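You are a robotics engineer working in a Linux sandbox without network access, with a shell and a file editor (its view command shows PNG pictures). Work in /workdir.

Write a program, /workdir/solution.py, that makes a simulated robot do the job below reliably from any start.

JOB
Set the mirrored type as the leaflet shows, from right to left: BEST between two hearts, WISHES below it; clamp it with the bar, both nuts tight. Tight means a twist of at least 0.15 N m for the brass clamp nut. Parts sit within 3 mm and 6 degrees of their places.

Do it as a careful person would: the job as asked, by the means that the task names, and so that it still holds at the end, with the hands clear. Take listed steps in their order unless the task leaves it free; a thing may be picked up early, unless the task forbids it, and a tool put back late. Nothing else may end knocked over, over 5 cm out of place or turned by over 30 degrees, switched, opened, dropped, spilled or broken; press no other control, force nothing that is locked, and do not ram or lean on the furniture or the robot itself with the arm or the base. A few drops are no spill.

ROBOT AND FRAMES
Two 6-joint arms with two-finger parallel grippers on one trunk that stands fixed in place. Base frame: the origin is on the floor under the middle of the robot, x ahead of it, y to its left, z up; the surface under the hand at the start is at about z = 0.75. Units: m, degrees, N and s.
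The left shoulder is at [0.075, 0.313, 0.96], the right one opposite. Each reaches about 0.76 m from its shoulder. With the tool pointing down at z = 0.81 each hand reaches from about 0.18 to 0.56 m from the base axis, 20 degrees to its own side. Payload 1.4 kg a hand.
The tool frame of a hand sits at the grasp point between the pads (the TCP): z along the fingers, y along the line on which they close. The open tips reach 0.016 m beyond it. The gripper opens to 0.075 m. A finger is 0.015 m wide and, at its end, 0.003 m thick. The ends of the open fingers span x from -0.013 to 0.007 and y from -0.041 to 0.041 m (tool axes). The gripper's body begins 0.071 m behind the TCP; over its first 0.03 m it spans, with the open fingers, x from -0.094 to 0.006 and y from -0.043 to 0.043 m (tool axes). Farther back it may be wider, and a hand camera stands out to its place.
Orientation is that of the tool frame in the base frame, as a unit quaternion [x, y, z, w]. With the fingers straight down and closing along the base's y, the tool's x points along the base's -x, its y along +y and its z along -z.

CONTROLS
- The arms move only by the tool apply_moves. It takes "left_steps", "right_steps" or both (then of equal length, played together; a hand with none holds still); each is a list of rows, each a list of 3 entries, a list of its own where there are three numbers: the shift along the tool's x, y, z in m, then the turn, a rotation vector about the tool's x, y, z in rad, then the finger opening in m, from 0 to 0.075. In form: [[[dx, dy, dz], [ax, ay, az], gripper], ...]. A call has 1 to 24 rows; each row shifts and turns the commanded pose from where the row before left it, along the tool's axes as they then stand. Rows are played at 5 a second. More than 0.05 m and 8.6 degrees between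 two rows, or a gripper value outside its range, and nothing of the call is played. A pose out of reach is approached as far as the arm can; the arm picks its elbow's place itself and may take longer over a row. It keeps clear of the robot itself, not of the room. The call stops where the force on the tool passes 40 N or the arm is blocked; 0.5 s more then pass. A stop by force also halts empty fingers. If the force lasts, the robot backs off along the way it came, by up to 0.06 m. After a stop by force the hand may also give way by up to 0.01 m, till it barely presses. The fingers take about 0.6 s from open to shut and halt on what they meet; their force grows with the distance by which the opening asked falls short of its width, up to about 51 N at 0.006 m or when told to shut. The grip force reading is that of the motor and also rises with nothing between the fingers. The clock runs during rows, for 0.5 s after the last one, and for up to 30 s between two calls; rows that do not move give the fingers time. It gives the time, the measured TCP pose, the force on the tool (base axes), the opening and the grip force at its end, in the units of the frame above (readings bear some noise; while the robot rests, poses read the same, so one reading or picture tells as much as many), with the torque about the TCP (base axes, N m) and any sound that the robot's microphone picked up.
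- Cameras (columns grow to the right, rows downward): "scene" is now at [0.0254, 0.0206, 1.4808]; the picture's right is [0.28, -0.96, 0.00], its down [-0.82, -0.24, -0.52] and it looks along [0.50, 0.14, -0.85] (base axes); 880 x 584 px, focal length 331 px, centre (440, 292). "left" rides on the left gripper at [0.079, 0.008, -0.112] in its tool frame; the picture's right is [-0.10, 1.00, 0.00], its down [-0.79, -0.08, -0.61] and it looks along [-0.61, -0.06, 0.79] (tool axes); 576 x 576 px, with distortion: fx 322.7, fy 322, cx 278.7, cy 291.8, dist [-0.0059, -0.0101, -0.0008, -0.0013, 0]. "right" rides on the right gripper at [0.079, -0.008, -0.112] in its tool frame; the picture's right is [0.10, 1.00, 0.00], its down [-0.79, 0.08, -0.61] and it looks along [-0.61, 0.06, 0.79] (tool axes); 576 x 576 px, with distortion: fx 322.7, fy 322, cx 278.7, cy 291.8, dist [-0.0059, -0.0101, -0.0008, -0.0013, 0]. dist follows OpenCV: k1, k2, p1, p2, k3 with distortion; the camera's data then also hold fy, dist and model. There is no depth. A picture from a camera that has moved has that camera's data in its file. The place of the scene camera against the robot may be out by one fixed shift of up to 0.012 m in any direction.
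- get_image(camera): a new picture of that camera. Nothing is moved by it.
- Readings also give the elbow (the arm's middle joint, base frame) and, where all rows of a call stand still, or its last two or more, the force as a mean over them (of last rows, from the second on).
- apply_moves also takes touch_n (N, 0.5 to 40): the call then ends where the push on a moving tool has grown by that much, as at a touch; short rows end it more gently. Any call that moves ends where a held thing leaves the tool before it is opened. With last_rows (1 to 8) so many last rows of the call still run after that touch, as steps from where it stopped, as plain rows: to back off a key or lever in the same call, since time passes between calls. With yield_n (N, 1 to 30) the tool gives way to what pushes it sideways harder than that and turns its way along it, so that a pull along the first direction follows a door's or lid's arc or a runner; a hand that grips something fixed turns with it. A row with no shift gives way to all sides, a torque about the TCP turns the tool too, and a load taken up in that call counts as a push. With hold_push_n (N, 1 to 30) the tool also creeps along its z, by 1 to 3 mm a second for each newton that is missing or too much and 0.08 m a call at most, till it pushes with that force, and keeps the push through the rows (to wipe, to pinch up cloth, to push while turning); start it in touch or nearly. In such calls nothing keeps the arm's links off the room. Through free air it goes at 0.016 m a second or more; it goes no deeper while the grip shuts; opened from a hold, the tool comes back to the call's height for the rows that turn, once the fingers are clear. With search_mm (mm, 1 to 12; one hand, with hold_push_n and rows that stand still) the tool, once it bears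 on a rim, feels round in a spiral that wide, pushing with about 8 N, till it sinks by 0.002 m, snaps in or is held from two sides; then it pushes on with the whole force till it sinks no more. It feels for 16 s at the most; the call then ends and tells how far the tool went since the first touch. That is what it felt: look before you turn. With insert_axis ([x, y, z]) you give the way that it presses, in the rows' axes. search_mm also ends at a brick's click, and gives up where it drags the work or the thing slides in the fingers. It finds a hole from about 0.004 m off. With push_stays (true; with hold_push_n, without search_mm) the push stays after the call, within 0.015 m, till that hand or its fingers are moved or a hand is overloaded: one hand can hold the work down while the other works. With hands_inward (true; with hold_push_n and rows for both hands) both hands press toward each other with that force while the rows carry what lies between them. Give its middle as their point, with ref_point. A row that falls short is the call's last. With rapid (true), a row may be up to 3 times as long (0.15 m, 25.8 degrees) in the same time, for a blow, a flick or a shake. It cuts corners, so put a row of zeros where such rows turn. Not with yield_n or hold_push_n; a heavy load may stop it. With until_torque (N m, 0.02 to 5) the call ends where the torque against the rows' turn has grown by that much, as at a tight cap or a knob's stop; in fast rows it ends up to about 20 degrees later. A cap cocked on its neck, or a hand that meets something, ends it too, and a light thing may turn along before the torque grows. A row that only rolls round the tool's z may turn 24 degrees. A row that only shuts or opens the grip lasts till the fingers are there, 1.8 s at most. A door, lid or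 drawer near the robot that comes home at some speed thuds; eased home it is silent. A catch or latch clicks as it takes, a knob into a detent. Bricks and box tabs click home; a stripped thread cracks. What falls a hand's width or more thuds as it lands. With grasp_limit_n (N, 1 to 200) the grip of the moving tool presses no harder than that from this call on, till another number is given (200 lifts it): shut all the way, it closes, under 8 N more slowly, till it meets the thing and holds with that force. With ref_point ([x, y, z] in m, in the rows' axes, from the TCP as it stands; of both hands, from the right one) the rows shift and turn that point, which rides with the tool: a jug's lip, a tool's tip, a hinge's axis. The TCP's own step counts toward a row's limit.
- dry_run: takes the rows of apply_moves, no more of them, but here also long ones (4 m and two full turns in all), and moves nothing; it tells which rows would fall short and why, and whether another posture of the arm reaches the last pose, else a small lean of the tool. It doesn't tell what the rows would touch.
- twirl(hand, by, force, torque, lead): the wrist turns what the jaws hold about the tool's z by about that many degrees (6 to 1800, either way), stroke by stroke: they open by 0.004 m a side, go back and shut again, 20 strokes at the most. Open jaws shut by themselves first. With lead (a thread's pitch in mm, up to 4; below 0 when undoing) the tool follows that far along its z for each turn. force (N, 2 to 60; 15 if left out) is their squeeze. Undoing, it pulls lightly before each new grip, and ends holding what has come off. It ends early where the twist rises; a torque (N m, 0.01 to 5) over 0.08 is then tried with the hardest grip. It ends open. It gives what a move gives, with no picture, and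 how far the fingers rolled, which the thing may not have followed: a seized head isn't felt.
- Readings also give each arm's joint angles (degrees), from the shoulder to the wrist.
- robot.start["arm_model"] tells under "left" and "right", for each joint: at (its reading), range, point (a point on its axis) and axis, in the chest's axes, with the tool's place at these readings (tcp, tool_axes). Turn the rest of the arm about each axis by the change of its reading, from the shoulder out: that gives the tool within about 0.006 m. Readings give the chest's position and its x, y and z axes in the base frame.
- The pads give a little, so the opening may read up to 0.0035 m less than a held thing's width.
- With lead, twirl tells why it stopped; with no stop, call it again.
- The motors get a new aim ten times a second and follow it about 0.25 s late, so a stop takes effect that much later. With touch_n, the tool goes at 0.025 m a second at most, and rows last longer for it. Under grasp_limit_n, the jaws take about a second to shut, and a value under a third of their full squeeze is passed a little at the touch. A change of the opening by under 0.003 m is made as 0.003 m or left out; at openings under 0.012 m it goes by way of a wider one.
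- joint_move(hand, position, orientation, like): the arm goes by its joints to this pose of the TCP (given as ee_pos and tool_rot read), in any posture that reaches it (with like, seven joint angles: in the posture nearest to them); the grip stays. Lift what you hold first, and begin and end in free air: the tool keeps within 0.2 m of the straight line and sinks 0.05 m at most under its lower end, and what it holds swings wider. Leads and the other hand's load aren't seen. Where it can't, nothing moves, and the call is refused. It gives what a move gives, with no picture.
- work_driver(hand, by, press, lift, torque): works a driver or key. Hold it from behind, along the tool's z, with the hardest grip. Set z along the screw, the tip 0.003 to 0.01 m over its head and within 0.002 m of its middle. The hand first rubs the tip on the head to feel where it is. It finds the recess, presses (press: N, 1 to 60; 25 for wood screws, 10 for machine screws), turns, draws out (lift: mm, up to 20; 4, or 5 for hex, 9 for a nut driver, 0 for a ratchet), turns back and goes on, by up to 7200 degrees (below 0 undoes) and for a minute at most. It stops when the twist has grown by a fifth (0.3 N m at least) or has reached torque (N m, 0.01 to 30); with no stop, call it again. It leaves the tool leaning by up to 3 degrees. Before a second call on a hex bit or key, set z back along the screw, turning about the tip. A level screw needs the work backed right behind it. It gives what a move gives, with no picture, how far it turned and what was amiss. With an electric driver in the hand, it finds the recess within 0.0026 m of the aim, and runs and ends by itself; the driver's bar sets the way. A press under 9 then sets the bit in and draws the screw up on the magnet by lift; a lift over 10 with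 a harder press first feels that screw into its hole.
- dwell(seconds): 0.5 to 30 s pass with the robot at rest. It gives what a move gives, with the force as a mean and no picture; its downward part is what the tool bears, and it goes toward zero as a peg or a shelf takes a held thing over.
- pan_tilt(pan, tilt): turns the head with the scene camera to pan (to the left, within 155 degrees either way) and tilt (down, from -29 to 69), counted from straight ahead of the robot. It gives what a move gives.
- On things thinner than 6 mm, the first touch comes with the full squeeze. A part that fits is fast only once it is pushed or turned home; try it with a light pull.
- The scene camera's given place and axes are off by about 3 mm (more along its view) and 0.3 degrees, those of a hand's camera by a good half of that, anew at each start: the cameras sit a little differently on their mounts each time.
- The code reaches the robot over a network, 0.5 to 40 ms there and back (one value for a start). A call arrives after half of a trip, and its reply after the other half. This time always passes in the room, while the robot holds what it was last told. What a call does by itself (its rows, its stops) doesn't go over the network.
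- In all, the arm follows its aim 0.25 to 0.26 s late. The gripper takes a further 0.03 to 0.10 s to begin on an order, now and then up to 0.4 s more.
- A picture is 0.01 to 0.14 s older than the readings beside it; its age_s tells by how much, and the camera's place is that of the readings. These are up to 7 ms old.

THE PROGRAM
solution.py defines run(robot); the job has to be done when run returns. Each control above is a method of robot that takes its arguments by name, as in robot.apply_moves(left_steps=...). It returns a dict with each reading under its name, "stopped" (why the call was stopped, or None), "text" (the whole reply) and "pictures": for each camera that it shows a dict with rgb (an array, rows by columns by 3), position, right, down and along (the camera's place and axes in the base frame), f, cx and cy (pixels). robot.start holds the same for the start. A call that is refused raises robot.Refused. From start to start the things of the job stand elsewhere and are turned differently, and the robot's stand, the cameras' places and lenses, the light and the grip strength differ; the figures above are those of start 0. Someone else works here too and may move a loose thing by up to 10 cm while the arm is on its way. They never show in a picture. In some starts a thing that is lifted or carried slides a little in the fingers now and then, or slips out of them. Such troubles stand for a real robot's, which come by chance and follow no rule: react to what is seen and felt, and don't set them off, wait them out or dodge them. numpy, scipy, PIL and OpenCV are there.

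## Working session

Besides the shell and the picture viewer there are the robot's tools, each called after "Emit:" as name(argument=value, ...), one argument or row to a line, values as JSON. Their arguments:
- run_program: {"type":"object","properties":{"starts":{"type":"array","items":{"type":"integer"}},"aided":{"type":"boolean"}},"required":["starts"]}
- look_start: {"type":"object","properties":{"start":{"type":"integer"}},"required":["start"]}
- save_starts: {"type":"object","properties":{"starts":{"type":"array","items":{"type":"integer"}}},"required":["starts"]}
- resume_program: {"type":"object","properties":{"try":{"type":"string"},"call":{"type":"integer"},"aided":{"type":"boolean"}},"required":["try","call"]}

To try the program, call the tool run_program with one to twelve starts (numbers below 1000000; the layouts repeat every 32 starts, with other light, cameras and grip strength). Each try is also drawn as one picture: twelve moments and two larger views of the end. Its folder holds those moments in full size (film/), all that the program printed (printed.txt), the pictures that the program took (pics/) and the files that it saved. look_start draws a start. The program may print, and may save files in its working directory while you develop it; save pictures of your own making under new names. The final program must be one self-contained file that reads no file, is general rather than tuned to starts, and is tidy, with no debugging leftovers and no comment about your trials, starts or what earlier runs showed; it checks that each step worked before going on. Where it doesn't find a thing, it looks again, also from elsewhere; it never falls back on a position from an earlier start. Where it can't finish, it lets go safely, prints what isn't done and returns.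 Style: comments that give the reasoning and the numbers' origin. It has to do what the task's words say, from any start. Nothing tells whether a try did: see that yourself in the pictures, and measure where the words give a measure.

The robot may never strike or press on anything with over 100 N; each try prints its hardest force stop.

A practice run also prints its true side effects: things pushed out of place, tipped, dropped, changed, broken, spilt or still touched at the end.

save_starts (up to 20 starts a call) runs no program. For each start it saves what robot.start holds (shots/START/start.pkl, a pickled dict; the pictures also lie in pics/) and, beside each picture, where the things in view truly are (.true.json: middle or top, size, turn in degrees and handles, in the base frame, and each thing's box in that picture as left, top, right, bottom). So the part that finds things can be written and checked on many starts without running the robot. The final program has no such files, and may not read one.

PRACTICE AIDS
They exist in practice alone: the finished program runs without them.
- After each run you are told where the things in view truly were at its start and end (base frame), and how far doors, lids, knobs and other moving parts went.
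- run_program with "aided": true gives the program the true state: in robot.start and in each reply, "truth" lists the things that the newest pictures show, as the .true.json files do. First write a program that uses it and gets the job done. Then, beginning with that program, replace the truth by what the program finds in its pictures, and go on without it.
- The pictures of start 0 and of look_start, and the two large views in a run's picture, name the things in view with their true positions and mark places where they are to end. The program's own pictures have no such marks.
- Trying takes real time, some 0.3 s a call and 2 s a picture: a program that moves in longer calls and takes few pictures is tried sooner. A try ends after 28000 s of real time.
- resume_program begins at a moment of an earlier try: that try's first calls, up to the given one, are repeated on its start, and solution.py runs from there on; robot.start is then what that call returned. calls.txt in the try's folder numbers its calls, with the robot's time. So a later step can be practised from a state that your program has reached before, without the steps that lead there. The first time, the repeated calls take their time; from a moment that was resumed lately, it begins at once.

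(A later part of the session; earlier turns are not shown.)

```bash
cd /workdir && cat src/m_type.py src/e_parts.py
```

```text
# ---------------------------------------------------------------- setting the type
# A pocket is only 0.35 mm a side larger than a block's foot, less than the arm can be steered to. So
# the block comes down tilted, with one corner first and some millimetres inside the pocket. It is
# pushed into the pocket's corner, set upright and pressed home. That corner is the near left one:
# the block then leans away from those already set.

SEAT = 9.5 * MM                                        # a set block's middle over the chase's top
CORNER = np.array([-FOOT_HALF, WIDTH_HALF, -15]) * MM
LETTER_PLAY = 1.6                                      # mm; a set letter shows no farther from its place
INSIDE = np.array([4.5, 4.5])                          # mm; along y it may just brush the next block


def seat(k):
    return pose(pos=POCKETS[k] + SEAT * EZ)


def full_tilt(world, k):
    """Degrees about x and y. With these the corner sinks 3.5 mm before the foot meets the far rims.
    The 4 mm to a block on the left leave room for less."""
    return np.array([7 if k % 6 < 5 and k + 1 in world.type else 12, 9])


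def cornered(k, inside, height, tilt, twist=0.0):
    """A block's pose in the chase's frame: its leading corner so many mm inside of its place and over
    the chase's top."""
    R = about(EZ, twist) @ about(EX, -tilt[0]) @ about(EY, -tilt[1])
    corner = POCKETS[k] + CORNER * [1, 1, 0] + np.array([inside[0], -inside[1], height]) * MM
    return pose(R, corner - R @ CORNER)


def setting_costs(hands, world, part, k):
    """Of each grip for setting the block in pocket k; an I may go in either way round."""
    grips, options = GRIPS[Block], []
    across = grips.widths == Block.jaws[0].width * MM      # only across the body is there room for the fingers
    for turn in (np.eye(4), HALF_TURN)[:1 + (part.glyph in ("I", None))]:
        T, besides = world.chase @ seat(k) @ turn, np.full(grips.costs.shape, np.inf)
        # The fingers widen toward the hand, and 3 mm off they would come down on the next block.
        spare = finger_room(T @ grips.tools[across], (2 * BODY_HALF - 6) * MM, world.type_boxes) / MM
        besides[across] = np.where(spare > 1.5, np.clip((4 - spare) / 3, 0, 1), np.inf)
        # Tilted and sunk into the pocket, a hand that leans may come down on the chase.
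        tilted = world.chase @ cornered(k, INSIDE, -5, full_tilt(world, k)) @ turn @ grips.tools
        open_to = np.isfinite(besides)
        spare = world.clearance(tilted[open_to], 2 * BODY_HALF * MM, [part], limit=0.007) / MM
        besides[open_to] += 0.3 * np.maximum(0, -spare)
        # Upright, the hand only has to rise till the fingers are off the block.
        options.append(grip_costs(hands, world, part, T, 6 * MM, besides, rise=20 * MM)
                       + 0.5 * np.array([strain(hand, tilted, 64) for hand in hands])
                       + 1.2 * obliqueness(hands[0], tilted) ** 6)
    return np.min(options, 0)


def see_chase(view, world, hand):
    """Updates world.seen to what this view shows, and tells whether it showed the chase."""
    filled = list(world.type)
    bodies = [one for k in filled for one in placed(seat(k), Block.shape)]
    bare = chase_edges(2.5 * MM, filled)

    def edges(eye):
        found = [bare(eye)]
        for k in filled:
            block = Block(None)
            block.glyph = TEXT[k]
            own = block.edges(eye - seat(k)[:3, 3])
            found.append(own[own[:, 2] > 0] + np.append(seat(k)[:3, 3], np.zeros(4)))
        found = np.concatenate(found)
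        return found[in_sight(found[:, :3], eye, bodies)] if bodies else found

    hidden = world.studs + [one for part in world.parts if not (part.home and isinstance(part, Block)) for one in part.boxes]
    if hand.part is not None:
        hidden += placed(view.tool @ inv(hand.grip), hand.part.shape)
    view, fits = view.without(hidden), []
    # From close by, the fit's radius of 6 pixels is only 2 mm.
    for shift in sorted(square(4 * MM, 4 * MM) @ [EX, EY], key=np.linalg.norm):
        fits.append(fit_pose([view], edges, shifted(world.seen, shift), loose((3, 3, 1.5), 0.4),
                             (6, 4, 3, 2, 2), world.seen))
        if fits[-1][1] > 0.75:
            break
    T, share, count = max(fits, key=lambda f: f[1])
    dbg('   chase', (T - world.chase)[:3, 3] * 1000, '%.2f' % share, count, len(fits))
    if share > 0.5 and count > 40:
        world.seen = T
    return world.seen is T


def letter_miss(view, T, glyph):
    """How far, in mm, the letter shows from where the pose T puts it; nan where it is hidden."""
    px = view.project(apply(T, FACE))
    if not view.sees(px[LETTER], 1).all():
        return np.nan
    match = letter_match(view.sample(view.smooth[..., 1], px), glyph)
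    peak = np.unravel_index(match.argmax(), match.shape) - (np.array(match.shape) - 1) / 2
    return np.hypot(*peak) * FACE_STEP / 4 / MM if match.max() > 0.65 else 9.0


def aligned(views, world, hand):
    """The views that show the chase, with their cameras put so that all show it at one place."""
    kept = [(view, inv(world.seen) @ view.camera) for view in views if see_chase(view, world, hand)]
    for view, camera in kept:
        view.camera = world.seen @ camera
    return [view for view, _ in kept]


def type_misses(views, world):
    """By pocket. Seen from 30 degrees aside, a block that stands on the rim shows 3.5 mm off."""
    misses = {k: [letter_miss(view, world.seen @ seat(k), TEXT[k]) for view in views] for k in world.type}
    misses = {k: np.nanmedian(seen) for k, seen in misses.items() if np.isfinite(seen).any()}
    dbg('   misses', ' '.join('%d:%.1f' % m for m in misses.items()))
    return misses


def find_displaced(views, world, block):
    """Looks near its pocket for a block that may stand on the rim, lean in it or sit in the next one.
    Between its neighbours only its upper half shows. Returns the support; the block is home if no
    other pose fits clearly better than its seat."""
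    home = world.seen @ seat(block.pocket)
    views = showing(views, home[:3, 3], 6)
    if not views:
        return 0.0
    for view in views:
        trace(view)
    upper = copy.copy(block)
    upper.coarse = np.concatenate([Block.coarse[Block.coarse[:, 2] > 0], LETTER_EDGES[block.glyph][::2]])
    poses = np.array([resting(Block, home[:3, :3] @ about(EZ, turn) @ about(EX, roll) @ about(EY, pitch),
                              home[:3, 3], home[2, 3] - 15 * MM)
                      for turn in (-20, -10, 0, 10, 20) for roll in range(-36, 37, 9) for pitch in range(-20, 21, 10)])
    moves = np.array([(x, y, z) for x, y in square(27, 1.5) if abs(x) < 13 for z in (0, 3, 6)]) * MM
    scores = sweep(views, upper, poses, moves)
    trials = []
    for start, sigma in [(home, loose(0.7, 1))] + [(shifted(poses[k], moves[scores[k].argmax()]), loose(2, 6))
                                                   for k in np.argsort(-scores.max(1))[:8]]:
        trial = copy.copy(block)
        trial.pose, trial.screens = start, world.type_boxes
        trial.pose = fit_pose(views, trial.edges, start, sigma, (4, 3, 2))[0]
        glyph, _, _, weight = read_letter(trial.pose, views)
        same = glyph == block.glyph or weight < 0.2
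        trials.append((same * (support(trial, views) + (0 if trials else 0.06)), trial.pose))
    merit, T = max(trials, key=lambda trial: trial[0])
    block.home = merit > 0.5 and T is trials[0][1]
    block.pose = block.pose if block.home else T
    return merit


# Rows of the push into the corner: force in N, and the corner's aim. Wood on steel has a friction of
# about 1, so a slanting push would stick at the first wall: it goes left first, then toward the robot.
CORNER_PUSH = [((0, 1.5, -3), (4.5, 3)), ((0, 3, -3), (4.5, 0.5)), ((0, 4.5, -3), (4.5, -2)), ((-1, 6, -3), (3.5, -3)),
               ((-2.5, 4.5, -3), (2, -2)), ((-4, 3, -3), (0, -1)), ((-5.5, 2, -3), (-2, 0)), ((-6, 2, -3), (-3, 0)),
               ((-4.5, 4.5, -3), (-1, -1)), ((-4, 4, -3), (0, 0))]
# Rows that set it upright and press it home: force, the corner's height, share of the tilt, twist.
RIGHTING = [((-3, 3, -3), -4, 0.8, 0), ((-3, 3, -3), -4, 0.6, 0), ((-3, 3, -3), -4, 0.4, 0), ((-3, 3, -3), -5, 0.25, 0),
            ((-2, 2, -4), -5, 0.1, 0), ((-1, 1, -6), -6, 0, 0), ((0, 0, -8), -6, 0, 2), ((0, 0, -8), -6, 0, -2),
            ((0, 0, -10), -6, 0, 0), ((0, 0, -10), -6, 0, 0)] + [((0, 0, -3), -6, 0, 0)] * 3


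def set_block(hand, world, k):
    part, tilt = hand.part, full_tilt(world, k)
    if part.glyph == "I":
        tools = np.array([world.chase @ cornered(k, INSIDE, 0, tilt) @ turn @ hand.grip for turn in (np.eye(4), HALF_TURN)])
        costs = strain(hand, tools, 64) + crowding(world, lifted(tools, 4 * MM), hand.width, part)
        hand.grip = HALF_TURN @ hand.grip if costs[1] < costs[0] else hand.grip

    def tool(inside, height):
        return world.seen @ cornered(k, inside, height, tilt) @ hand.grip

    def pressing(force, inside, height, share=1.0, twist=0.0):
        block = world.seen @ cornered(k, inside, height, share * tilt, twist)
        point = apply(block, CORNER * ([1, 1, 1] if share else [0, 0, 1]))
        return hand.bearing(block @ hand.grip, point, world.seen[:3, :3] @ force)

    def corner():
        return (apply(inv(world.seen) @ hand.pose @ inv(hand.grip), CORNER) - POCKETS[k] - CORNER * [1, 1, 0]) / MM

    hand.travel(tool((2, 0), 32), world)
    for aside in ((0, 0), (0, 2), (2, 0), (0, -2), (-1.5, 0)):
        view = hand.look()
        check_held(hand, view, world)
        see_chase(view, world, hand)
        inside = INSIDE + aside
        # It passes the top of its neighbour, 24 mm high, without coming closer to it.
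        hand.steer(tool(inside * [1, 0], 24))
        for where, height in ((inside * [1, 0.2], 13), (inside, 4)):
            if hand.steer(tool(where, height)) > 6 * MM:
                raise Failure(f"something was in the way of the {part.name}")
        dbg('   hover', (inv(tool(inside, 4)) @ hand.pose)[:3, 3] * 1000)
        note(hand, 'above', world.seen, k)
        hand.play([pressing((0, 0, 0), inside, height) for height in (1, -2, -4, -6, -6.5)])
        note(hand, 'land', world.seen, k)
        if corner()[2] < 0:
            hand.play([pressing(force, where, -3.5) for force, where in CORNER_PUSH])
            note(hand, 'corner', world.seen, k)
            hand.play([pressing(force, (0, 0), *rest) for force, *rest in RIGHTING])
            note(hand, 'press', world.seen, k)
            view = hand.look()
            see_chase(view, world, hand)
            check_held(hand, view, world)
            off = (inv(world.seen @ seat(k)) @ view.tool @ inv(hand.grip))[:3, 3] / MM
            dbg('   verdict', '%.1f' % corner()[2], off, '%.1f' % np.hypot(*off[:2]))
            # On the rim it would stand 6 mm higher, and the next pocket is 24 mm away.
            if off[2] < 2.8 and np.hypot(*off[:2]) < 6:
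                break
        # Straight up, and clear of the next block, which friction would lift out.
        here = hand.biased(hand.pose)
        clear = shifted(here, np.clip(-corner()[1] - 1, 0, 4) * MM * EY + 3 * MM * EZ)
        hand.play(hand.line(hand.aim, here) + hand.line(here, clear, 0.003)
                  + hand.line(clear, shifted(clear, 0.03 * EZ), 0.008))
        hand.go(hand.biased(tool((2, 0), 32)))
    else:
        raise Failure(f"the {part.name} didn't go into its pocket")
    part.pose, part.pocket, part.home = world.chase @ seat(k), k, True
    world.parts.append(part)
    let_go(hand, hand.width, 6 * MM)
# ---------------------------------------------------------------- the loose parts
# Sizes (mm) were fitted to close pictures. A block's frame lies in its middle: z toward the letter,
# x the letter's up. Its foot sticks out along x, and the bar clamps it there.

FOOT_TOP, BODY_TOP, LETTER_TOP, FOOT_HALF, BODY_HALF, WIDTH_HALF = -7, 14.1, 15, 14.9, 11, 10

# The mirrored letters as traced from above, "right,up" in mm; further outlines are holes.
LETTERS = {
    "heart": ["0,5 -2,6.8 -4.5,7.6 -7.2,6.3 -8.65,3.35 -7.8,.4 0,-7.6 7.8,.4 8.65,3.35 7.2,6.3 4.5,7.6 2,6.8"],
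    "B": ["8.2,9.4 -2,9.4 -5.4,8.3 -6.9,6.2 -7.1,4 -6.3,2.1 -4.4,.6 -7,-.9 -8.2,-3.3 -8.1,-5.5 -7,-7.4 -5,-8.7 "
          "-2.2,-9.4 8.2,-9.4", "4.4,1.8 -.8,1.8 -2.7,2.5 -3.3,4.2 -2.8,5.9 -1,6.6 4.4,6.6",
          "4.4,-6.6 -1.6,-6.6 -3.6,-5.8 -4.4,-3.8 -3.7,-1.8 -1.8,-1 4.4,-1"],
    "E": ["7.7,9.4 -7.1,9.4 -7.1,6.6 3.8,6.6 3.8,1.6 -6.3,1.6 -6.3,-1.3 3.8,-1.3 3.8,-6.6 -7.7,-6.6 -7.7,-9.4 7.7,-9.4"],
    "S": ["-1.5,9.4 -4.2,8.8 -6.4,7.1 -7.3,4.9 -3.8,4.4 -2.1,6.4 .9,6.8 2.8,6.2 3.6,4.4 2.5,2.7 -3.9,1 -6.3,-.4 "
          "-7.8,-3 -7.4,-6.2 -5.7,-8.1 -3.2,-9.2 1.9,-9.4 5,-8.5 7,-6.8 8,-4.6 4.4,-4 2.6,-6.3 -.6,-6.7 -3.3,-5.8 "
          "-4.1,-3.9 -2.6,-2 3.2,-.5 5.6,.7 7.2,3.3 6.8,6.6 5.1,8.3 2.3,9.3"],
    "T": ["8.1,9.4 -8.1,9.4 -8.1,6.6 -1.9,6.6 -1.9,-9.4 1.9,-9.4 1.9,6.6 8.1,6.6"],
    "W": ["-8.8,9.4 -5.4,-9.4 -2.4,-9.4 0,4.5 2.4,-9.4 5.4,-9.4 8.8,9.4 6.2,9.4 3.8,-4.5 1.3,9.4 -1.3,9.4 -3.8,-4.5 "
          "-6.2,9.4"],
    "I": ["1.9,9.4 -1.9,9.4 -1.9,-9.4 1.9,-9.4"],
    "H": ["-4.2,9.4 -8,9.4 -8,-9.4 -4.2,-9.4 -4.2,-1.25 4.2,-1.25 4.2,-9.4 8,-9.4 8,9.4 4.2,9.4 4.2,1.9 -4.2,1.9"],
    "A": ["2.2,9.4 -2.2,9.4 -8.8,-9.4 -5.2,-9.4 -3.6,-4.6 3.6,-4.6 5.2,-9.4 8.8,-9.4", "0,6 2.5,-1.7 -2.5,-1.7"],
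    "F": ["6.9,9.4 -7,9.4 -7,6.5 3.1,6.5 3.1,.4 -6.7,.4 -6.7,-2.5 3.1,-2.5 3.1,-9.4 6.9,-9.4"],
    "N": ["8,9.4 3.6,9.4 -4.6,-4.4 -4.6,9.4 -8,9.4 -8,-9.4 -3.5,-9.4 4.6,4.6 4.6,-9.4 8,-9.4"],
}
OUTLINES = {name: [np.array([[float(up), -float(right), LETTER_TOP]
                             for right, up in (point.split(",") for point in text.split())]) * MM for text in texts]
            for name, texts in LETTERS.items()}
LETTER_EDGES = {name: np.concatenate([edge_points(outline, DARKER, 2 * MM) for outline in outlines])
                for name, outlines in OUTLINES.items()}
HALF_TURN, FLIP = pose(about(EZ, 180)), pose(about(EX, 180))


def ring(radius, z, count, kind=ANY):
    turn = np.arange(count) * 2 * np.pi / count
    c, s, flat = np.cos(turn), np.sin(turn), 0 * turn
    return np.column_stack([c * radius * MM, s * radius * MM, flat + z * MM,
                            np.sign(z) * -s, np.sign(z) * c, flat, flat + kind])


def block_outline(step):
    profile = [(FOOT_HALF, -15), (FOOT_HALF, FOOT_TOP), (BODY_HALF, FOOT_TOP), (BODY_HALF, BODY_TOP)]
    profile += [(-x, z) for x, z in reversed(profile)]
    ends = np.array([[(x, y, z) for x, z in profile] for y in (-WIDTH_HALF, WIDTH_HALF)]) * MM
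    return np.concatenate([edge_points(end, ANY, step, trim=0.8 * MM) for end in ends]
                          + [edge_points(pair, ANY, step, False, 1 * MM) for pair in zip(*ends)])


# Two faces that the fingers can take: the closing line, the faces' middle and distance, the lean about
# that line from which the part safely falls into its first stance, how far beside the middle the
# fingers may lie, and the cost of a poor hold.
Jaw = collections.namedtuple("Jaw", "closing middle width lean aside cost")


class Part:
    """A loose thing. Its kind gives
    shape, hull:  its boxes and its outermost points;
    fine, coarse: its edges;
    warmth:       the least log(red / blue) that it shows under any light;
    stances:      how it can lie, each with the turn after which it looks the same;
    jaws, depths: where it is gripped, and how far the fingertips pass a jaw's middle, the best first;
    asides, tips: how far they lie beside it, and by how much the closing line may be tipped;
    drop:         from how high it may be let go where the fingers stick out under it;
    swivel:       by how many degrees a picture may correct its turn in the fingers;
    middle:       where that lies in its frame."""

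    glyph, evidence, merit, home = None, 0.0, 1.0, False
    asides, tips, drop, swivel, middle = (0, 3, -3), (0,), 0.0, 0.01, np.zeros(3)
    screens = ()      # boxes that may hide some of it

    def __init__(self, T):
        self.pose = T

    @property
    def boxes(self):
        return placed(self.pose, self.shape)

    @property
    def name(self):
        return (self.glyph + " " if self.glyph else "") + type(self).__name__.lower()

    @property
    def ready(self):
        """Whether enough is known about how it lies for it to go home in one grip."""
        return self.pose[2, 2] > np.cos(np.radians(4))

    @classmethod
    def visible(cls, edges, eye):
        return in_sight(edges[:, :3], eye, cls.shape)

    def own_edges(self, eye):
        return self.fine[self.visible(self.fine, eye)]

    def edges(self, eye):
        """Those that show to an eye at this place in the part's frame."""
        own = self.own_edges(eye)
        return own[in_sight(own[:, :3], eye, placed(inv(self.pose), self.screens))] if self.screens else own


class Block(Part):
    shape = [box((-FOOT_HALF, -WIDTH_HALF, -15), (FOOT_HALF, WIDTH_HALF, FOOT_TOP)),
             box((-BODY_HALF, -WIDTH_HALF, -15), (BODY_HALF, WIDTH_HALF, BODY_TOP))]
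    hull = corners(shape)
    fine, coarse, warmth = block_outline(2 * MM), block_outline(4.5 * MM), 0.25
    # Upright, on its T-shaped side, on its front (leaning on foot and top edge), on its letter.
    stances = [(np.eye(3), 180), (about(EX, 90), 360), (about(EY, 100.4), 360), (about(EX, 180), 180)]
    # It tips over at 35 degrees about x and at 46 about y.
    jaws = [Jaw(EX, 3.6 * EZ, 22, 20, 9, 0), Jaw(EY, 0 * EZ, 20, 30, 3, 0), Jaw(EZ, 0 * EZ, 30, 0, 3, 0.5),
            Jaw(EX, -11 * EZ, 29.8, 20, 3, 0.4)]
    depths, asides = (7, 3, 0), (0, 3, -3, 6, -6, -9)

    @property
    def ready(self):
        return self.glyph is not None

    def own_edges(self, eye):
        own = super().own_edges(eye)
        if self.glyph is None or unit(eye - EZ * LETTER_TOP * MM)[2] < 0.3:
            return own
        # The letter is raised and dark all over: on the camera's side its outline is that of its base.
        letter = LETTER_EDGES[self.glyph].copy()
        letter[(np.cross(letter[:, 3:6], EZ) * (eye - letter[:, :3])).sum(1) > 0, 2] = BODY_TOP * MM
        # The face's own rim is so close to the letter that the two would be mistaken from afar.
        return np.concatenate([own[(own[:, 2] < (BODY_TOP - 0.1) * MM) | (np.linalg.norm(eye) < 0.165)], letter])


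class Nut(Part):
    """A knurled disc of 24 mm, with its axis along z. Four boxes stand in for it. It is 10 mm high with
    the collar on its underside, and takes the thread only with that collar down."""
    shape = [(pose(about(EZ, turn)), np.array([11.1, 4.6, 5]) * MM) for turn in (0, 45, 90, 135)]
    hull = np.concatenate([ring(12, z, 24)[:, :3] for z in (-5, 5)])
    fine = np.concatenate([ring(11.15, 5, 36), ring(11.6, -2.3, 36), ring(3.1, 5, 12), ring(3.1, -5, 12)])
    coarse, warmth = fine[::2], 0.8
    stances = [(np.eye(3), 0), (about(EX, 180), 0), (about(EX, 90), 360)]
    jaws, depths = [Jaw(about(EZ, turn) @ EX, 0 * EZ, 24, 40, 3, 0) for turn in range(0, 180, 15)], (3, 1, -1)
    rise = 0.0      # mm that the fingers keep higher when they turn it, after they have met the bar
    twists = ()     # N m, as read while it was turned

    @property
    def twist(self):
        """What it has withstood three times."""
        return sorted((0.0, 0.0, 0.0, *self.twists))[-3]

    def weigh(self, evidence):
        """Adds evidence that the frame's z points away from the collar. Returns the frame's turn that makes it so."""
        total = np.clip(self.evidence + evidence, -6, 6)
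        self.evidence = abs(total)
        return FLIP if total < 0 else np.eye(4)

    @classmethod
    def visible(cls, edges, eye):
        way = unit(eye - edges[:, :3])
        from_side = (way[..., :2] * unit(edges[:, :2])).sum(-1) > 0
        return (way[..., 2] * np.sign(edges[:, 2]) > 0.15) | (from_side & (np.hypot(*edges[:, :2].T) > 5 * MM))


BAR_GRIP = 92      # from the bar's middle; the fingers have room only beyond the rows' ends, at 70
OTHER_END = pose(about(EZ, 180), [0, -2 * BAR_GRIP * MM, 0])


def bar_outline():
    """Only the rounded ends tell where the bar lies lengthwise, so their points lie closer. The holes
    are left out, as their two rims are mistaken for each other."""
    end = np.array([(9.45, 116.7), (8.6, 118.8), (6.45, 119.7), (-6.45, 119.7), (-8.6, 118.8), (-9.45, 116.7)])
    edges = []
    for sign, z in itertools.product((1, -1), (-3.8, 3.8)):
        rim = np.column_stack([sign * np.vstack([end, -end[0]]) - [0, BAR_GRIP], np.full(7, z)]) * MM
        edges += [edge_points(rim[:6], ANY, 1 * MM, False), edge_points(rim[5:], ANY, 4 * MM, False)]
    return np.concatenate(edges)


class Bar(Part):
    """240 by 19 by 8 mm, less its bevels. Its frame lies where it is gripped, y toward the nearer end."""
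    shape = [box((-9.45, -119.7 - BAR_GRIP, -3.8), (9.45, 119.7 - BAR_GRIP, 3.8))]
    hull = np.array([(x, y - BAR_GRIP, z) for x in (-10, 10) for y in range(-120, 121, 10) for z in (-4, 4)]) * MM
    fine = coarse = bar_outline()
    stances = [(np.eye(3), 360)]
    jaws, depths, asides = [Jaw(EX, 0 * EZ, 19.2, 0, 0, 0), Jaw(EX, -BAR_GRIP * EY, 19.2, 0, 0, 0.3)], (4, 2, 0, -2), (0,)
    # It may lie so far ahead that only a hand that leans forward reaches it.
    tips, drop = (0, 4, -4, 8, -8, 12, -12, 16, -16, 20, -20), 5 * MM
    swivel, middle, ready = 1.0, -BAR_GRIP * MM * EY, True
```

```bash
cd /workdir && for s in 102 111 114 109; do echo == $s; tail -2 runs/041_start$s/calls.txt | cut -c1-150; grep -c FAIL runs/041_start$s/dev.txt; done; for d in runs/03[2356]_* runs/041_*; do echo -n "$(basename $d):$(grep -c FAIL $d/dev.txt 2>/dev/null)/$(tail -1 $d/calls.txt | cut -c1-14 | tr -s ' ') "; done; echo; cat src/j_find.py
```

```text
== 102
771 1022.0 s get_image
772 1036.2 s apply_moves
3
== 111
10202 16460.3 s apply_moves
10203 16460.3 s get_image
207
== 114
640 936.2 s get_image
641 943.1 s apply_moves
25
== 109
991 1448.9 s apply_moves
992 1452.1 s apply_moves
1
032_start18:2/617 743.0 s ap 032_start20:1/826 1208.0 s a 032_start21:0/835 1225.1 s a 032_start23:1/834 1220.6 s a 032_start25:1/817 1211.6 s a 032_start26:0/799 1169.6 s a 032_start27:1/901 1282.1 s a 032_start28:2/852 1262.8 s a 032_start29:7/1049 1503.6 s  032_start31:2/1020 1467.6 s  033_start18:8/1294 1738.8 s  033_start30:0/820 1187.4 s a 033_start35:1/885 1261.2 s a 033_start36:5/1219 1616.9 s  033_start41:0/771 1130.6 s a 033_start42:1/923 1319.2 s a 033_start48:1/861 1308.4 s a 033_start50:6/1227 1660.6 s  033_start54:10/831 1135.9 s a 033_start56:9/752 1037.7 s a 035_start10:1/185 238.6 s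 ap 035_start18:5/431 587.0 s ge 035_start19:1/208 267.6 s ap 035_start2:0/220 288.0 s ap 035_start22:2/301 376.8 s ap 035_start24:2/260 357.4 s ap 035_start31:1/265 402.4 s ap 035_start36:0/238 332.0 s ap 035_start50:2/320 439.2 s ap 035_start8:1/252 345.3 s ap 036_start65:0/903 1339.3 s a 036_start66:0/945 1387.0 s a 036_start67:2/915 1354.6 s a 036_start68:2/949 1391.3 s a 036_start73:1/832 1265.0 s a 036_start74:4/1084 1603.7 s  036_start82:2/927 1399.7 s a 036_start83:11/1137 1658.6 s  036_start86:3/920 1358.9 s a 036_start88:1/788 1209.0 s a 041_start101:1/1048 1567.5 s  041_start102:3/772 1036.2 s a 041_start103:0/761 1187.4 s a 041_start107:0/879 1343.7 s a 041_start108:1/838 1266.0 s a 041_start109:1/992 1452.1 s a 041_start110:0/880 1305.7 s a 041_start111:207/10203 16460.3  041_start114:25/641 943.1 s ap 041_start96:1/933 1390.4 s a 
# ---------------------------------------------------------------- finding parts in pictures

REACH_PX = 4.0      # an edge this far from the model's no longer counts
BORDER = 50         # pixels round the maps, so that a shifted model may hang over


def trace(view):
    """Gives the view its sharp edges, and for 8 directions a map of the nearness (0 to 255) of one."""
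    if view.nearness is not None:
        return
    weighted = view.channels[..., :2] * np.float32([1.0, 0.85])
    gx, gy = (cv2.Sobel(weighted, cv2.CV_32F, *d, scale=0.125) for d in ((1, 0), (0, 1)))
    size = np.hypot(gx, gy)
    # A shadow's slope stays when it is blurred; a real edge's falls to half.
    sharp = size - np.hypot(cv2.GaussianBlur(gx, (0, 0), 2.0), cv2.GaussianBlur(gy, (0, 0), 2.0))
    warm = sharp[..., 1] > sharp[..., 0]
    gx, gy, sharp = (np.where(warm, a[..., 1], a[..., 0]) for a in (gx, gy, sharp))
    grain = np.median(np.abs(sharp[view.free > 0])) * np.maximum(1.0, 90 / view.smooth[..., 1])
    view.edges = (cv2.Canny((gx * 4000).astype(np.int16), (gy * 4000).astype(np.int16), 60, 120, L2gradient=True) > 0) \
        & (sharp > 0.004 + 2.0 * grain) & (view.free > 0)
    direction = np.arctan2(gy, gx) / (np.pi / 8)
    maps = []
    for k in range(8):
        like = view.edges & (np.abs((direction - k + 4) % 8 - 4) < 1.1)
        far = cv2.distanceTransform((~like).astype(np.uint8), cv2.DIST_L2, 3)
        maps.append(np.where(view.free > 0, 255 * np.maximum(0, 1 - far / REACH_PX), UNKNOWN).astype(np.uint8))
    view.nearness = np.pad(maps, ((0, 0), (BORDER, BORDER), (BORDER, BORDER)), constant_values=UNKNOWN)


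UNKNOWN = 100      # what a hidden edge counts: more than bare wood, less than a match


def nearness(view, points, tangents, shifts):
    """The nearness of a like edge for each point and each shift in whole pixels."""
    px = view.project(points)
    along = view.project(points + 0.2 * MM * tangents) - px
    bins = np.rint(np.arctan2(along[:, 1], along[:, 0]) / (np.pi / 8) + 4).astype(int) % 8
    _, h, w = view.nearness.shape
    x, y = np.clip(np.rint(px).astype(int) + BORDER, 0, [w - 1, h - 1]).T
    return view.nearness.take(((bins * h + y) * w + x)[:, None] + (shifts[:, 1] * w + shifts[:, 0]), mode="clip")


def square(reach, step):
    line = np.arange(-int(reach / step + 1e-6), int(reach / step + 1e-6) + 1) * step
    return np.stack(np.meshgrid(line, line), -1).reshape(-1, 2)


def sweep(views, kind, poses, moves):
    """How well the kind's outline fits in each of the poses, shifted by each of the moves."""
    total, count, middle = np.zeros((len(poses), len(moves))), np.zeros(len(poses)), poses[:, :3, 3].mean(0)
    for view in views:
        eyes = np.einsum("nij,ni->nj", poses[:, :3, :3], view.camera[:3, 3] - poses[:, :3, 3])
        which, edge = np.nonzero(kind.visible(kind.coarse, eyes[:, None]))
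        points, tangents = (np.einsum("nij,nj->ni", poses[which, :3, :3], kind.coarse[edge, k:k + 3]) for k in (0, 3))
        shifts = np.rint(view.project(middle + moves) - view.project(middle)).astype(int)
        values = nearness(view, points + poses[which, :3, 3], tangents, shifts)
        total += np.add.reduceat(values, np.searchsorted(which, np.arange(len(poses))), dtype=np.uint16)
        count += np.bincount(which, minlength=len(poses))
    return total / count[:, None] / 255


# The face is sampled 7 mm beyond the letter: cut off by a poor pose, a T would read as I and an E as F.
FACE_STEP = 0.5 * MM
FACE_LINE = (np.arange(68) - 33.5) * FACE_STEP
FACE = np.stack(np.broadcast_arrays(FACE_LINE[:, None], FACE_LINE[None, :], 14.6 * MM), -1)
LETTER = np.s_[16:-16, 16:-16]      # the part of it that has to be in sight


def letter_template(outlines):
    sheet = np.full((42 * 8, 38 * 8), 255, np.uint8)      # 21 by 19 mm of the face, drawn 8 times as fine
    cv2.fillPoly(sheet, [np.rint(o[:, 1::-1] / FACE_STEP * 8 + [151.5, 167.5]).astype(np.int32) for o in outlines], 0)
    return cv2.GaussianBlur(cv2.resize(sheet, (38, 42), interpolation=cv2.INTER_AREA).astype(np.float32), (0, 0), 1.1)


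TEMPLATES = {name: letter_template(outlines) for name, outlines in OUTLINES.items()}


def letter_match(face, glyph):
    """The match at shifts of a quarter step, fine enough for the H, whose crossbar is 0.3 mm off its middle."""
    match = cv2.matchTemplate(face, TEMPLATES[glyph], cv2.TM_CCOEFF_NORMED)
    return cv2.resize(match, None, fx=4, fy=4, interpolation=cv2.INTER_CUBIC)


def read_letter(T, views):
    """The glyph, its match (1 is perfect), the pose with the glyph the right way up, and the weight of
    the evidence; the weight is 0 where no view shows the face. Seen at under 24 degrees, a W blurs into a heart."""
    names, matches, weight = list(TEMPLATES), np.zeros((2, len(TEMPLATES))), 0.0
    for view in views:
        sight = apply(inv(T), view.camera[:3, 3]) - EZ * LETTER_TOP * MM
        px = view.project(apply(T, FACE))
        if unit(sight)[2] > 0.4 and view.sees(px[LETTER], 1).mean() > 0.95:
            face = view.sample(view.smooth[..., 1], px)
            trust = (unit(sight)[2] * 0.2 / np.linalg.norm(sight)) ** 2
            matches += trust * np.array([[letter_match(image, name).max() for name in names]
                                         for image in (face, face[::-1, ::-1].copy())])
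            weight += trust
    turned, best = np.unravel_index(matches.argmax(), matches.shape)
    return names[best], matches.max() / max(weight, 1e-6), T @ HALF_TURN if turned else T, weight


def relief(T, view):
    """How far, in percent, the brightness on this face of a nut strays from an even slope between its
    hole and its rim, wherever within 4 mm that is least. The plain face mostly has under 2, the collar
    3 to 20, by where the light comes from."""
    spokes = np.array([ring(radius, 5, 60)[:, :3] for radius in np.arange(5, 9.6, 0.25)])
    spokes = spokes + (square(4.2 * MM, 0.7 * MM) @ [EX, EY])[:, None, None]
    light = np.log(view.sample(view.smooth[..., 1], view.project(apply(T, spokes))))
    light = sum(np.roll(light, k, 2) for k in range(-3, 4)) / 7
    return 100 * np.percentile(np.abs((light[:, :-8] + light[:, 8:]) / 2 - light[:, 4:-4]).max(1), 75, axis=1).min()


def read_face(nut, view):
    """Turns the nut's frame over if this close view shows that its collar is on the other side."""
    eye = apply(inv(nut.pose), view.camera[:3, 3])
    T = nut.pose if eye[2] > 0 else nut.pose @ FLIP
    if abs(unit(eye)[2]) > 0.45 and view.sees(view.project(apply(T, ring(9, 5, 12)[:, :3]))).all():
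        dbg('   relief %.1f' % relief(T, view), eye[2] > 0, nut.evidence)
        nut.pose = nut.pose @ nut.weigh(np.sign(eye[2]) * np.clip(3 * np.log(3.5 / relief(T, view)), -4, 4))


def support(part, views):
    """How well the views bear the part out, from 0 to 1: the share of its edges that show. Each view
    may be off by 2 pixels."""
    total, count, shifts = 0.0, 0.0, square(2, 1)
    for view in views:
        edges = part.edges(apply(inv(part.pose), view.camera[:3, 3]))
        edges = edges[view.sees(view.project(apply(part.pose, edges[:, :3])))]
        if len(edges) < 25:
            continue
        values = nearness(view, apply(part.pose, edges[:, :3]), edges[:, 3:6] @ part.pose[:3, :3].T, shifts) / 255
        shares = np.clip(2.2 * values - 0.9, 0, 1).mean(0)
        total, count = total + shares.max() * len(edges), count + len(edges)
    return total / (count + 8)


def slid(views, T, reach=12):
    """A bar's pose, moved lengthwise by up to reach mm to where its ends fit best."""
    along = np.arange(-reach, reach + 0.1, 0.5)
    poses = np.array([T @ pose(pos=y * MM * EY) for y in along])
    return poses[np.argmax(sweep(views, Bar, poses, np.zeros((1, 3)))[:, 0] - 0.0005 * np.abs(along))]


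def refine(part, views, sigma=loose(3, 8), radii=(4, 3, 2)):
    """Fits the part's pose, reads a block's letter, and returns the support."""
    prior = part.pose
    part.pose = fit_pose(views, part.edges, part.pose, sigma, radii)[0]
    if isinstance(part, Bar):
        part.pose = fit_pose(views, part.edges, slid(views, part.pose), sigma, (3, 2))[0]
    if isinstance(part, Block):
        glyph, match, T, weight = read_letter(part.pose, views)
        # Right readings match by 0.9 or so, wrong ones by up to 0.76.
        if weight > max(0.1, 1.2 * part.evidence) and match > 0.77:
            part.glyph, part.evidence = glyph, weight
            part.pose = fit_pose(views, part.edges, T, sigma, (3, 2), prior=prior @ inv(part.pose) @ T)[0]
        elif weight > 0.5 and match < 0.7:
            return support(part, views) - 0.15
    return support(part, views)


def plain_floor(world, point):
    """The floor's height, or None where a part could lean on a step."""
    floors = world.floor(point + square(0.012, 0.012) @ [EX, EY])
    return None if np.ptp(floors) else floors[0]


def settled(part, world):
    """The part's pose, made to lie exactly in a stance that it is near. A nut's tilt may show 15
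    degrees off, so it counts only beside a step."""
    T, within = part.pose.copy(), 8
    if isinstance(part, Nut):      # it looks the same in any turn about its axis, so x is made level
        x = unit(np.cross(EZ, T[:3, 2]) + 1e-3 * np.cross(T[:3, 1], T[:3, 2]))
        T[:3, :3] = np.stack([x, np.cross(T[:3, 2], x), T[:3, 2]], 1)
        T = T @ FLIP if T[2, 2] < 0 and not part.evidence else T      # till a close view shows its collar
        within = 20 if plain_floor(world, T[:3, 3]) else 8
    for (stance, _), mirror in itertools.product(part.stances, SIGNS):
        level = stance[2] * [*mirror[:2], 1]
        if T[2, :3] @ level > np.cos(np.radians(within)):
            T[:3, :3] = T[:3, :3] @ rotation(np.cross(level, T[2, :3]))
    return T


def resting(kind, R, spot, floor):
    return pose(R, [spot[0], spot[1], floor - (kind.hull @ R[2]).min()])


def resting_poses(kind, world, spot, reach, step=10):
    """How a part of this kind can lie near the spot: flat, or leaning on an edge."""
    x, y, _ = apply(inv(world.chase), spot)
    beyond = {(-1, 0): -0.065 - x, (1, 0): x - 0.125, (0, 1): y - 0.33, (0, -1): -0.33 - y}
    floors = [(z, np.eye(3)) for z in np.unique(world.floor(spot + square(0.7 * reach, 0.7 * reach) @ [EX, EY]))]
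    for out, gap in beyond.items():
        if gap == max(beyond.values()) and abs(gap - 0.012) < reach:
            axis = world.chase[:3, :3] @ np.cross(EZ, [*out, 0])
            floors += [(DESK_Z, about(axis, tilt)) for tilt in ((23,) if kind is Block else (25, 47))]
    if (np.abs([x, y]) < CHASE_HALF).all():      # with one edge in a pocket, or on the type
        floors += [(CHASE_Z - 5 * MM, world.chase[:3, :3] @ about(sign * axis, 20) @ world.chase[:3, :3].T)
                   for axis in (EX, EY) for sign in (1, -1)]
    poses = []
    for (z, lean), (stance, period) in itertools.product(floors, kind.stances):
        for yaw in range(0, max(period, 1), step):
            R = lean @ about(EZ, yaw) @ stance
            poses.append(resting(kind, R, spot, z))
    return np.array(poses)


def showing(views, spot, most=4):
    """The views that show the spot's surroundings, the most complete and nearest first."""
    around = spot + np.column_stack([square(0.02, 0.01), np.zeros(25)])
    seen = [(view.sees(view.project(around)).mean(), np.linalg.norm(view.camera[:3, 3] - spot), view) for view in views]
    seen.sort(key=lambda s: s[1] / (s[0] + 0.01) ** 2)
    return [view for share, away, view in seen if share > 0.6 and away < 0.42][:most]


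def reread(block, views, world):
    """Corrects a letter that these views, two or more, show to be another."""
    views, trial = showing(views, block.pose[:3, 3]), copy.copy(block)
    trial.glyph, trial.evidence = None, 0.0
    for view in views:
        trace(view)
    if len(views) > 1 and refine(trial, views) > 0.55 and trial.glyph not in (None, block.glyph):
        dbg('   reread', block.name, trial.name)
        block.pose, block.glyph, block.evidence = settled(trial, world), trial.glyph, trial.evidence


def warmth(part, views):
    """The colour that the part shows. Wood and brass are warm; patterns in the carpet or the paper aren't."""
    inner = apply(part.pose, 0.7 * part.hull)
    return np.median([np.percentile(np.log(view.sample(view.smooth, view.project(inner))) @ MIX[:, 1], 60)
                      for view in views])


def identify(views, world, spot, kinds=(Block, Nut), reach=0.018):
    """The part that fits best near the spot, and its support."""
    views, best = showing(views, spot), (0.0, None)
    moves = np.column_stack([square(reach, 2 * MM), np.zeros(len(square(reach, 2 * MM)))])
    for kind in kinds if views else ():
        poses = resting_poses(kind, world, spot, reach)
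        scores = sweep(views, kind, poses, moves)
        tried = []
        for k in np.argsort(-scores.max(1)):
            T = shifted(poses[k], moves[scores[k].argmax()])
            if scores[k].max() < max(0.42, scores.max() - 0.1) or len(tried) == (6 if kind is Block else 2):
                break
            if all(min(angle(T, other), angle(T @ HALF_TURN, other)) > 13 or distance(T, other) > 6 * MM for other in tried):
                tried.append(T)
                part = kind(T)
                part.screens = world.type_boxes
                merit = refine(part, views) * (warmth(part, views) > kind.warmth)
                best = max(best, (merit, part), key=lambda b: b[0])
    return best


def clutter(view, world, parts):
    """The length of unexplained edge per area round each pixel, in 1/pixel."""
    trace(view)
    clean = view.without(world.scenery)
    # The chase is grey but for its arrow, so what is warmer in colour there lies on it.
    top = view.without(placed(world.chase, [box((-44, -124, -1), (44, 124, 0))]), 0).free < view.free
    if top.any():
        warm = np.log(view.smooth[top]) @ MIX[:, 1]
        top[top] = warm > np.percentile(warm, 10) + 0.4
        clean.free |= cv2.dilate(top.astype(np.uint8), np.ones((7, 7), np.uint8)) & view.free
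        clean.hide(apply(world.chase, ARROW), 6)
    for part in parts:
        clean.hide(apply(part.pose, part.hull), 5)
    for line in world.lines:
        local = apply(inv(view.camera), line)
        cv2.polylines(clean.free, [np.rint(view.pixels(local[local[:, 2] > 0.03])).astype(np.int32)], False, 0, 9)
    return cv2.GaussianBlur((view.edges * clean.free).astype(np.float32), (0, 0), 11)


def discover(views, world, spots):
    """Adds to the world the parts that the views show near these spots."""
    cells = np.unique(np.rint((spots[:, None, :2] + square(0.02, 0.004)).reshape(-1, 2) / 0.004), axis=0) * 0.004
    cells = cells @ [EX, EY]
    cells = cells[apply(inv(world.chase), cells)[:, 0] > DESK_FRONT + 0.008]
    cells[:, 2] = np.maximum(world.floor(cells) + 0.009, DESK_Z + 0.018)
    pixels = [view.project(cells) for view in views]
    ranges = np.array([np.linalg.norm(cells - view.camera[:3, 3], axis=1) for view in views])
    seen = np.array([view.sees(px, 10) for view, px in zip(views, pixels)]) & (ranges < 0.42)
    untried, busy = np.ones(len(cells), bool), None
    for _ in range(40):
        if busy is None:
            busy = np.array([view.sample(clutter(view, world, world.parts), px) * view.focal[0]
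                             for view, px in zip(views, pixels)])
            busy = (np.sqrt(busy / ranges * MM) * seen).sum(0) ** 2 / (seen.sum(0) + 0.2) ** 2
        best = np.argmax(busy * untried)
        if busy[best] * untried[best] < 0.03:
            break
        merit, part = identify(views, world, cells[best])
        apart = part is not None and all(distance(part.pose, other.pose) > 0.016 for other in world.parts)
        if merit > 0.55 and apart:
            part.pose = settled(part, world)
            lying = resting(part, part.pose[:3, :3], part.pose[:3, 3], plain_floor(world, part.pose[:3, 3]) or 0.0)
            part.pose = lying if distance(lying, part.pose) < 4.5 * MM else part.pose
            part.merit = merit - 0.1 * sum(distance(part.pose, doubt) < 0.012 for doubt in world.doubts)
            world.parts.append(part)
            dbg('   found', part.name, '%.2f' % part.merit, ((inv(world.chase) @ part.pose)[:3, 3] * 1000).round())
            busy = None
        untried &= np.linalg.norm(cells - cells[best], axis=1) > 0.014
```

```bash
cd /workdir && grep -n "CHECKPOINT" runs/041_start111/dev.txt | head -20; n=$(grep -n "CHECKPOINT type" runs/041_start111/dev.txt | head -1 | cut -d: -f1); sed -n "$n,$((n+45))p" runs/041_start111/dev.txt | cut -c1-260; cat dev/t114.py | head -40; cat dev/x_bar2.py; cat dev/x_main.py
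```

```text
22:CHECKPOINT survey t=163.5
40:CHECKPOINT fill0 t=206.6
64:CHECKPOINT fill1 t=253.0
88:CHECKPOINT fill2 t=307.7
106:CHECKPOINT fill3 t=334.2
124:CHECKPOINT fill4 t=366.2
154:CHECKPOINT fill5 t=445.5
178:CHECKPOINT fill6 t=494.9
196:CHECKPOINT fill7 t=521.3
214:CHECKPOINT fill8 t=551.7
238:CHECKPOINT fill9 t=604.4
264:CHECKPOINT fill10 t=674.9
288:CHECKPOINT fill11 t=729.0
296:CHECKPOINT type t=751.3
321:CHECKPOINT type t=839.8
CHECKPOINT type t=751.3
## bar right cost 2.07 at [ 98. -93.   1.] up [-0.  0.  1.] z [ 0.49  0.14 -0.86] w 19.2 home t=751
   reached [-0.52  0.43 -0.29]
   held 0.80 [-0.19  0.47  1.44]
   took 0.84 [ 0.72 -0.47 -1.15] 0.1 0.0191
   held 0.74 [-0.35  0.14  0.56]
   chase [-1.03 -1.72 -0.66] 0.85 570 2
   hover [ 0.12 -1.2  24.73] [ 1.42 -3.27 54.56] [-7.94 -0.03 -0.34] 0.0191 [([-1, -3, 40], 8, -90.0)]
   land [-0.41  1.34 12.9 ] [-1.08 -0.88 43.76] [-8.21 -0.07  0.18] 0.0191 [([-2, 0, 29], 8, -90.0)]
   level [-1.02  3.39  5.63] [-0.91  3.16 15.63] [-2.65 -0.39 -0.02] 0.0187 [([-2, 0, 21], 8, -90.0)]
   press [-0.83  2.86  4.81] [-0.44  2.78 10.37] [-1.48 -0.39 -0.1 ] 0.0187 [([-2, 0, 21], 9, -90.0)]
   bar check 0.60 [  -1.78 -105.71    3.41   -1.7   109.35   23.61] [([-1, 0, 20], 12, -90.0)]
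## bar left cost 2.14 at [-2. 93. 26.] up [0.04 0.09 0.99] z [-0.08  0.04 -1.  ] w 19.2 ('stop', array([-150.,  332.]), array([0., 0., 1.])) t=796
   reached [-1.18  0.71 -1.92]
   held 0.62 [ 0.89  0.6  -0.03]
   took 0.76 [ 0.29 -0.61  1.95] 0.5 0.0191
   held 0.51 [ 0.78  0.22 -0.35]
   put bar 0.60 [-9.    1.78  0.18] 0.4
   chase [ 0.34  4.6  -1.16] 0.12 924 9
   chase [-2.03 -5.33 -0.63] 0.12 813 9
   chase [-3.42  2.44 -0.91] 0.10 886 9
   chase [-2.18 -1.63  0.52] 0.14 850 9
   chase [-4.09  2.62 -0.46] 0.12 906 9
   chase [-0.8  -4.56 -1.26] 0.08 590 9
   misses 
CHECKPOINT type t=839.8
## bar left cost 2.70 at [-159.  334.  -17.] up [ 0. -0.  1.] z [ 0.34 -0.   -0.94] w 19.2 home t=839
   reached [-0.07 -1.41 -1.93]
   held 0.67 [1.35 0.98 1.16]
   took 0.73 [-1.28 -0.99  0.78] 0.1 0.0187
   held 0.66 [-0.19  0.    0.25]
   chase [ 3.48 -1.41 -1.29] 0.13 571 9
   hover [ 0.79 -0.16 24.19] [ 0.44  2.08 55.24] [-8.27  0.08 -0.1 ] 0.0187 [([-1, 2, 58], 15, -90.0)]
   land [-5.87  2.33  6.54] [-4.65  4.04 33.64] [-7.21  1.56  0.23] 0.0187 [([-6, 4, 39], 14, -89.0)]
   level [-12.06   5.82  -6.97] [-11.91   5.84 -10.19] [0.85 1.31 0.05] 0.0187 [([-12, 4, 10], 6, -89.0)]
   press [-14.69   8.98 -12.17] [-13.08   9.22 -22.21] [2.66 2.1  0.48] 0.0187 [([-14, 6, 2], 5, -89.0)]
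   bar check 0.35 [ -15.45 -106.39    8.15  -19.17  109.11   22.46] [([-14, 5, -8], 0, -89.0)]
   bar 0.73 [-15.62  96.9   -7.8 ] [-0.01  1.   -0.  ] [-0.  0.  1.] [([-14, 5, -8], 0, -89.0)]
   bar check 0.73 [ -15.92  112.89  -11.82  -11.98 -103.07  -11.62] [([-14, 5, -8], 0, -89.0)]
   FAIL: the bar is out of reach
>> Trying again: the bar is out of reach.
   bar 0.74 [-15.46  96.66  -7.76] [-0.01  1.   -0.  ] [-0.  0.  1.] [([-14, 5, -8], 0, -89.0)]
   bar check 0.74 [ -15.76  112.65  -11.78  -11.83 -103.31  -11.55] [([-14, 5, -8], 0, -89.0)]
   chase [-2.46 -1.98  0.18] 0.23 557 9
   chase [-1.76 -6.66 -0.46] 0.22 535 9
   chase [-0.77 -0.45 -0.38] 0.13 487 9
import re,glob,sys,numpy as np
for f in sorted(glob.glob('/workdir/runs/0[2-9]*_start*/dev.txt')):
    run=f.split('/')[-2]
    if int(run[:3])<int(sys.argv[1]): continue
    s=''
    for l in open(f):
        if l.startswith('## bar') and 'home' in l: s+='\n%s %s '%(run[:3]+run[9:].rjust(3),l.split()[2][0])
        m=re.match(r'\s+(land|level|press) \[(.*?)\] \[(.*?)\] \[(.*?)\] (\S+) (\[.*\])$',l.rstrip())
        if m and s:
            v=[[float(x) for x in m[k].split()] for k in (2,3,4)];t=eval(m[6])
            if len(v[1])==3 and abs(v[1][2])>1.5 or m[1]!='land':
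                s+='%s z%.0f x%.1f tw%.1f r%.1f %s | '%(m[1][:2],v[0][2],v[1][0],v[2][2],v[2][1],'(%d %d t%d y%d)'%(t[0][0][0],t[0][0][2],t[0][1],t[0][2]%180-90) if t else '?')
        m=re.match(r'\s+bar check (\S+) \[(.*?)\] (\[.*\])$',l.rstrip())
        if m: t=eval(m[3]);v=[float(x) for x in m[2].split()];s+='check %s %.0f %.0f %s'%(m[1],v[2],v[5],'(%d t%d)'%(t[0][0][2],t[0][1]) if t else '?')
    print(s,end='')
# stress test of the bar: PLAN letters: r = lay, lift off, back on the rests; d = lay, lift off, drop it somewhere; s = ... stopover
PLAN=open('/workdir/dev/bar_plan.txt').read().split()[0]
class Again(BaseException): pass
_let_go=let_go;_MODE=[0]
def let_go(hand,width,slack=SLACK):
    if _MODE[0] and isinstance(hand.part,Bar) and hand.tag=='bar': raise Again
    _let_go(hand,width,slack)
_lay=Job.lay_bar
def _stress(self):
    W=self.world;rng=np.random.default_rng(int(abs(W.chase[0,3])*1e7)+len(PLAN))
    for c in PLAN:
        _MODE[0]=1
        try: _lay(self);dbg('UNEXPECTED home');W.bar.home=False;continue
        except Again: pass
        finally: _MODE[0]=0
        hand=self.busy;bar=hand.part;bar.home=False;W.parts.remove(bar)
        side=np.sign(apply(inv(W.chase),hand.pose[:3,3])[1])
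        dbg('CYCLE',c,truth(hand,'bar'))
        try:
            hand.play([hand.joints(hand.biased(W.seen@over_studs(side,h,t,(0,0),w)@hand.grip))[0] for h,t,w in ((4,1,1),(6,2,-1),(8,3,1),(10,4,-1),(13,5,1),(16,6,-1),(19,7,0),(23,8,0),(28,8,0),(35,8,0),(45,8,0))])
            hand.go(hand.biased(W.seen@over_studs(side,50,0)@hand.grip))
            if c=='r':
                T=W.chase@pose(pos=[.096,0,0])@over_studs(side,-4)
                if hand.room(T@hand.grip)<4: c='s'
                else: put_down(Move(0,hand,hand.grip,hand.grip,hand.width,SLACK,T,T),W)
            if c=='s': put_down(set_aside(hand,W),W)
            if c=='d':
                for _ in range(30):
                    T=W.chase@pose(pos=[rng.choice([-.04,-.025,-.012,.015,.03,.05]),rng.uniform(-.015,.015),0])@over_studs(side,rng.uniform(35,60),rng.uniform(0,6),(0,0),rng.uniform(-7,7))
                    if hand.room(T@hand.grip)>4: break
                hand.go(hand.biased(T@hand.grip));hand.play([.035]*5);hand.play([0.]*4);dbg('DROPPED from',apply(inv(W.chase),T[:3,3])*1000,truth(hand,'bar'))
                raise Failure('dropped')
        except Failure as f:
            dbg('   test:',f);self.recover(f)
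    _lay(self)
Job.lay_bar=_stress
if 'nonuts' in open('/workdir/dev/bar_plan.txt').read(): Job.tighten=lambda self:None
import traceback
def _prepare(self):
    H,C=dev_setup(self.robot,{h.name:h for h in self.hands});self.world=World(C);_JOB.append(self)
Job.prepare=_prepare
def _with_cp(name,label):
    f=getattr(Job,name)
    def g(self,*a):
        r=f(self,*a)
        if r is not False: checkpoint(self,label+''.join(str(x) for x in a))
        return r
    setattr(Job,name,g)
for _n,_l in (('survey','survey'),('set_type','type'),('lay_bar','bar'),('screw','screw')): _with_cp(_n,_l)
_run=run
_print=print
def run(robot):
    global print
    print=lambda *a,**k: _print(*a,**k) if k else (_print(*a),_print('>>',*a,file=_TXT))
    try:
        if robot.start['clock']>1:
            job=dev_restore(robot);st=job.stage
            try:
                if st.startswith(('survey','fill')): job.set_type()
                if st.startswith(('survey','fill','type')): job.lay_bar()
                job.tighten();print('DONE')
            except Failure as e: print('GAVE UP',e)
            job.finish()
        else: _run(robot)
    except Exception: dbg(traceback.format_exc());raise
```

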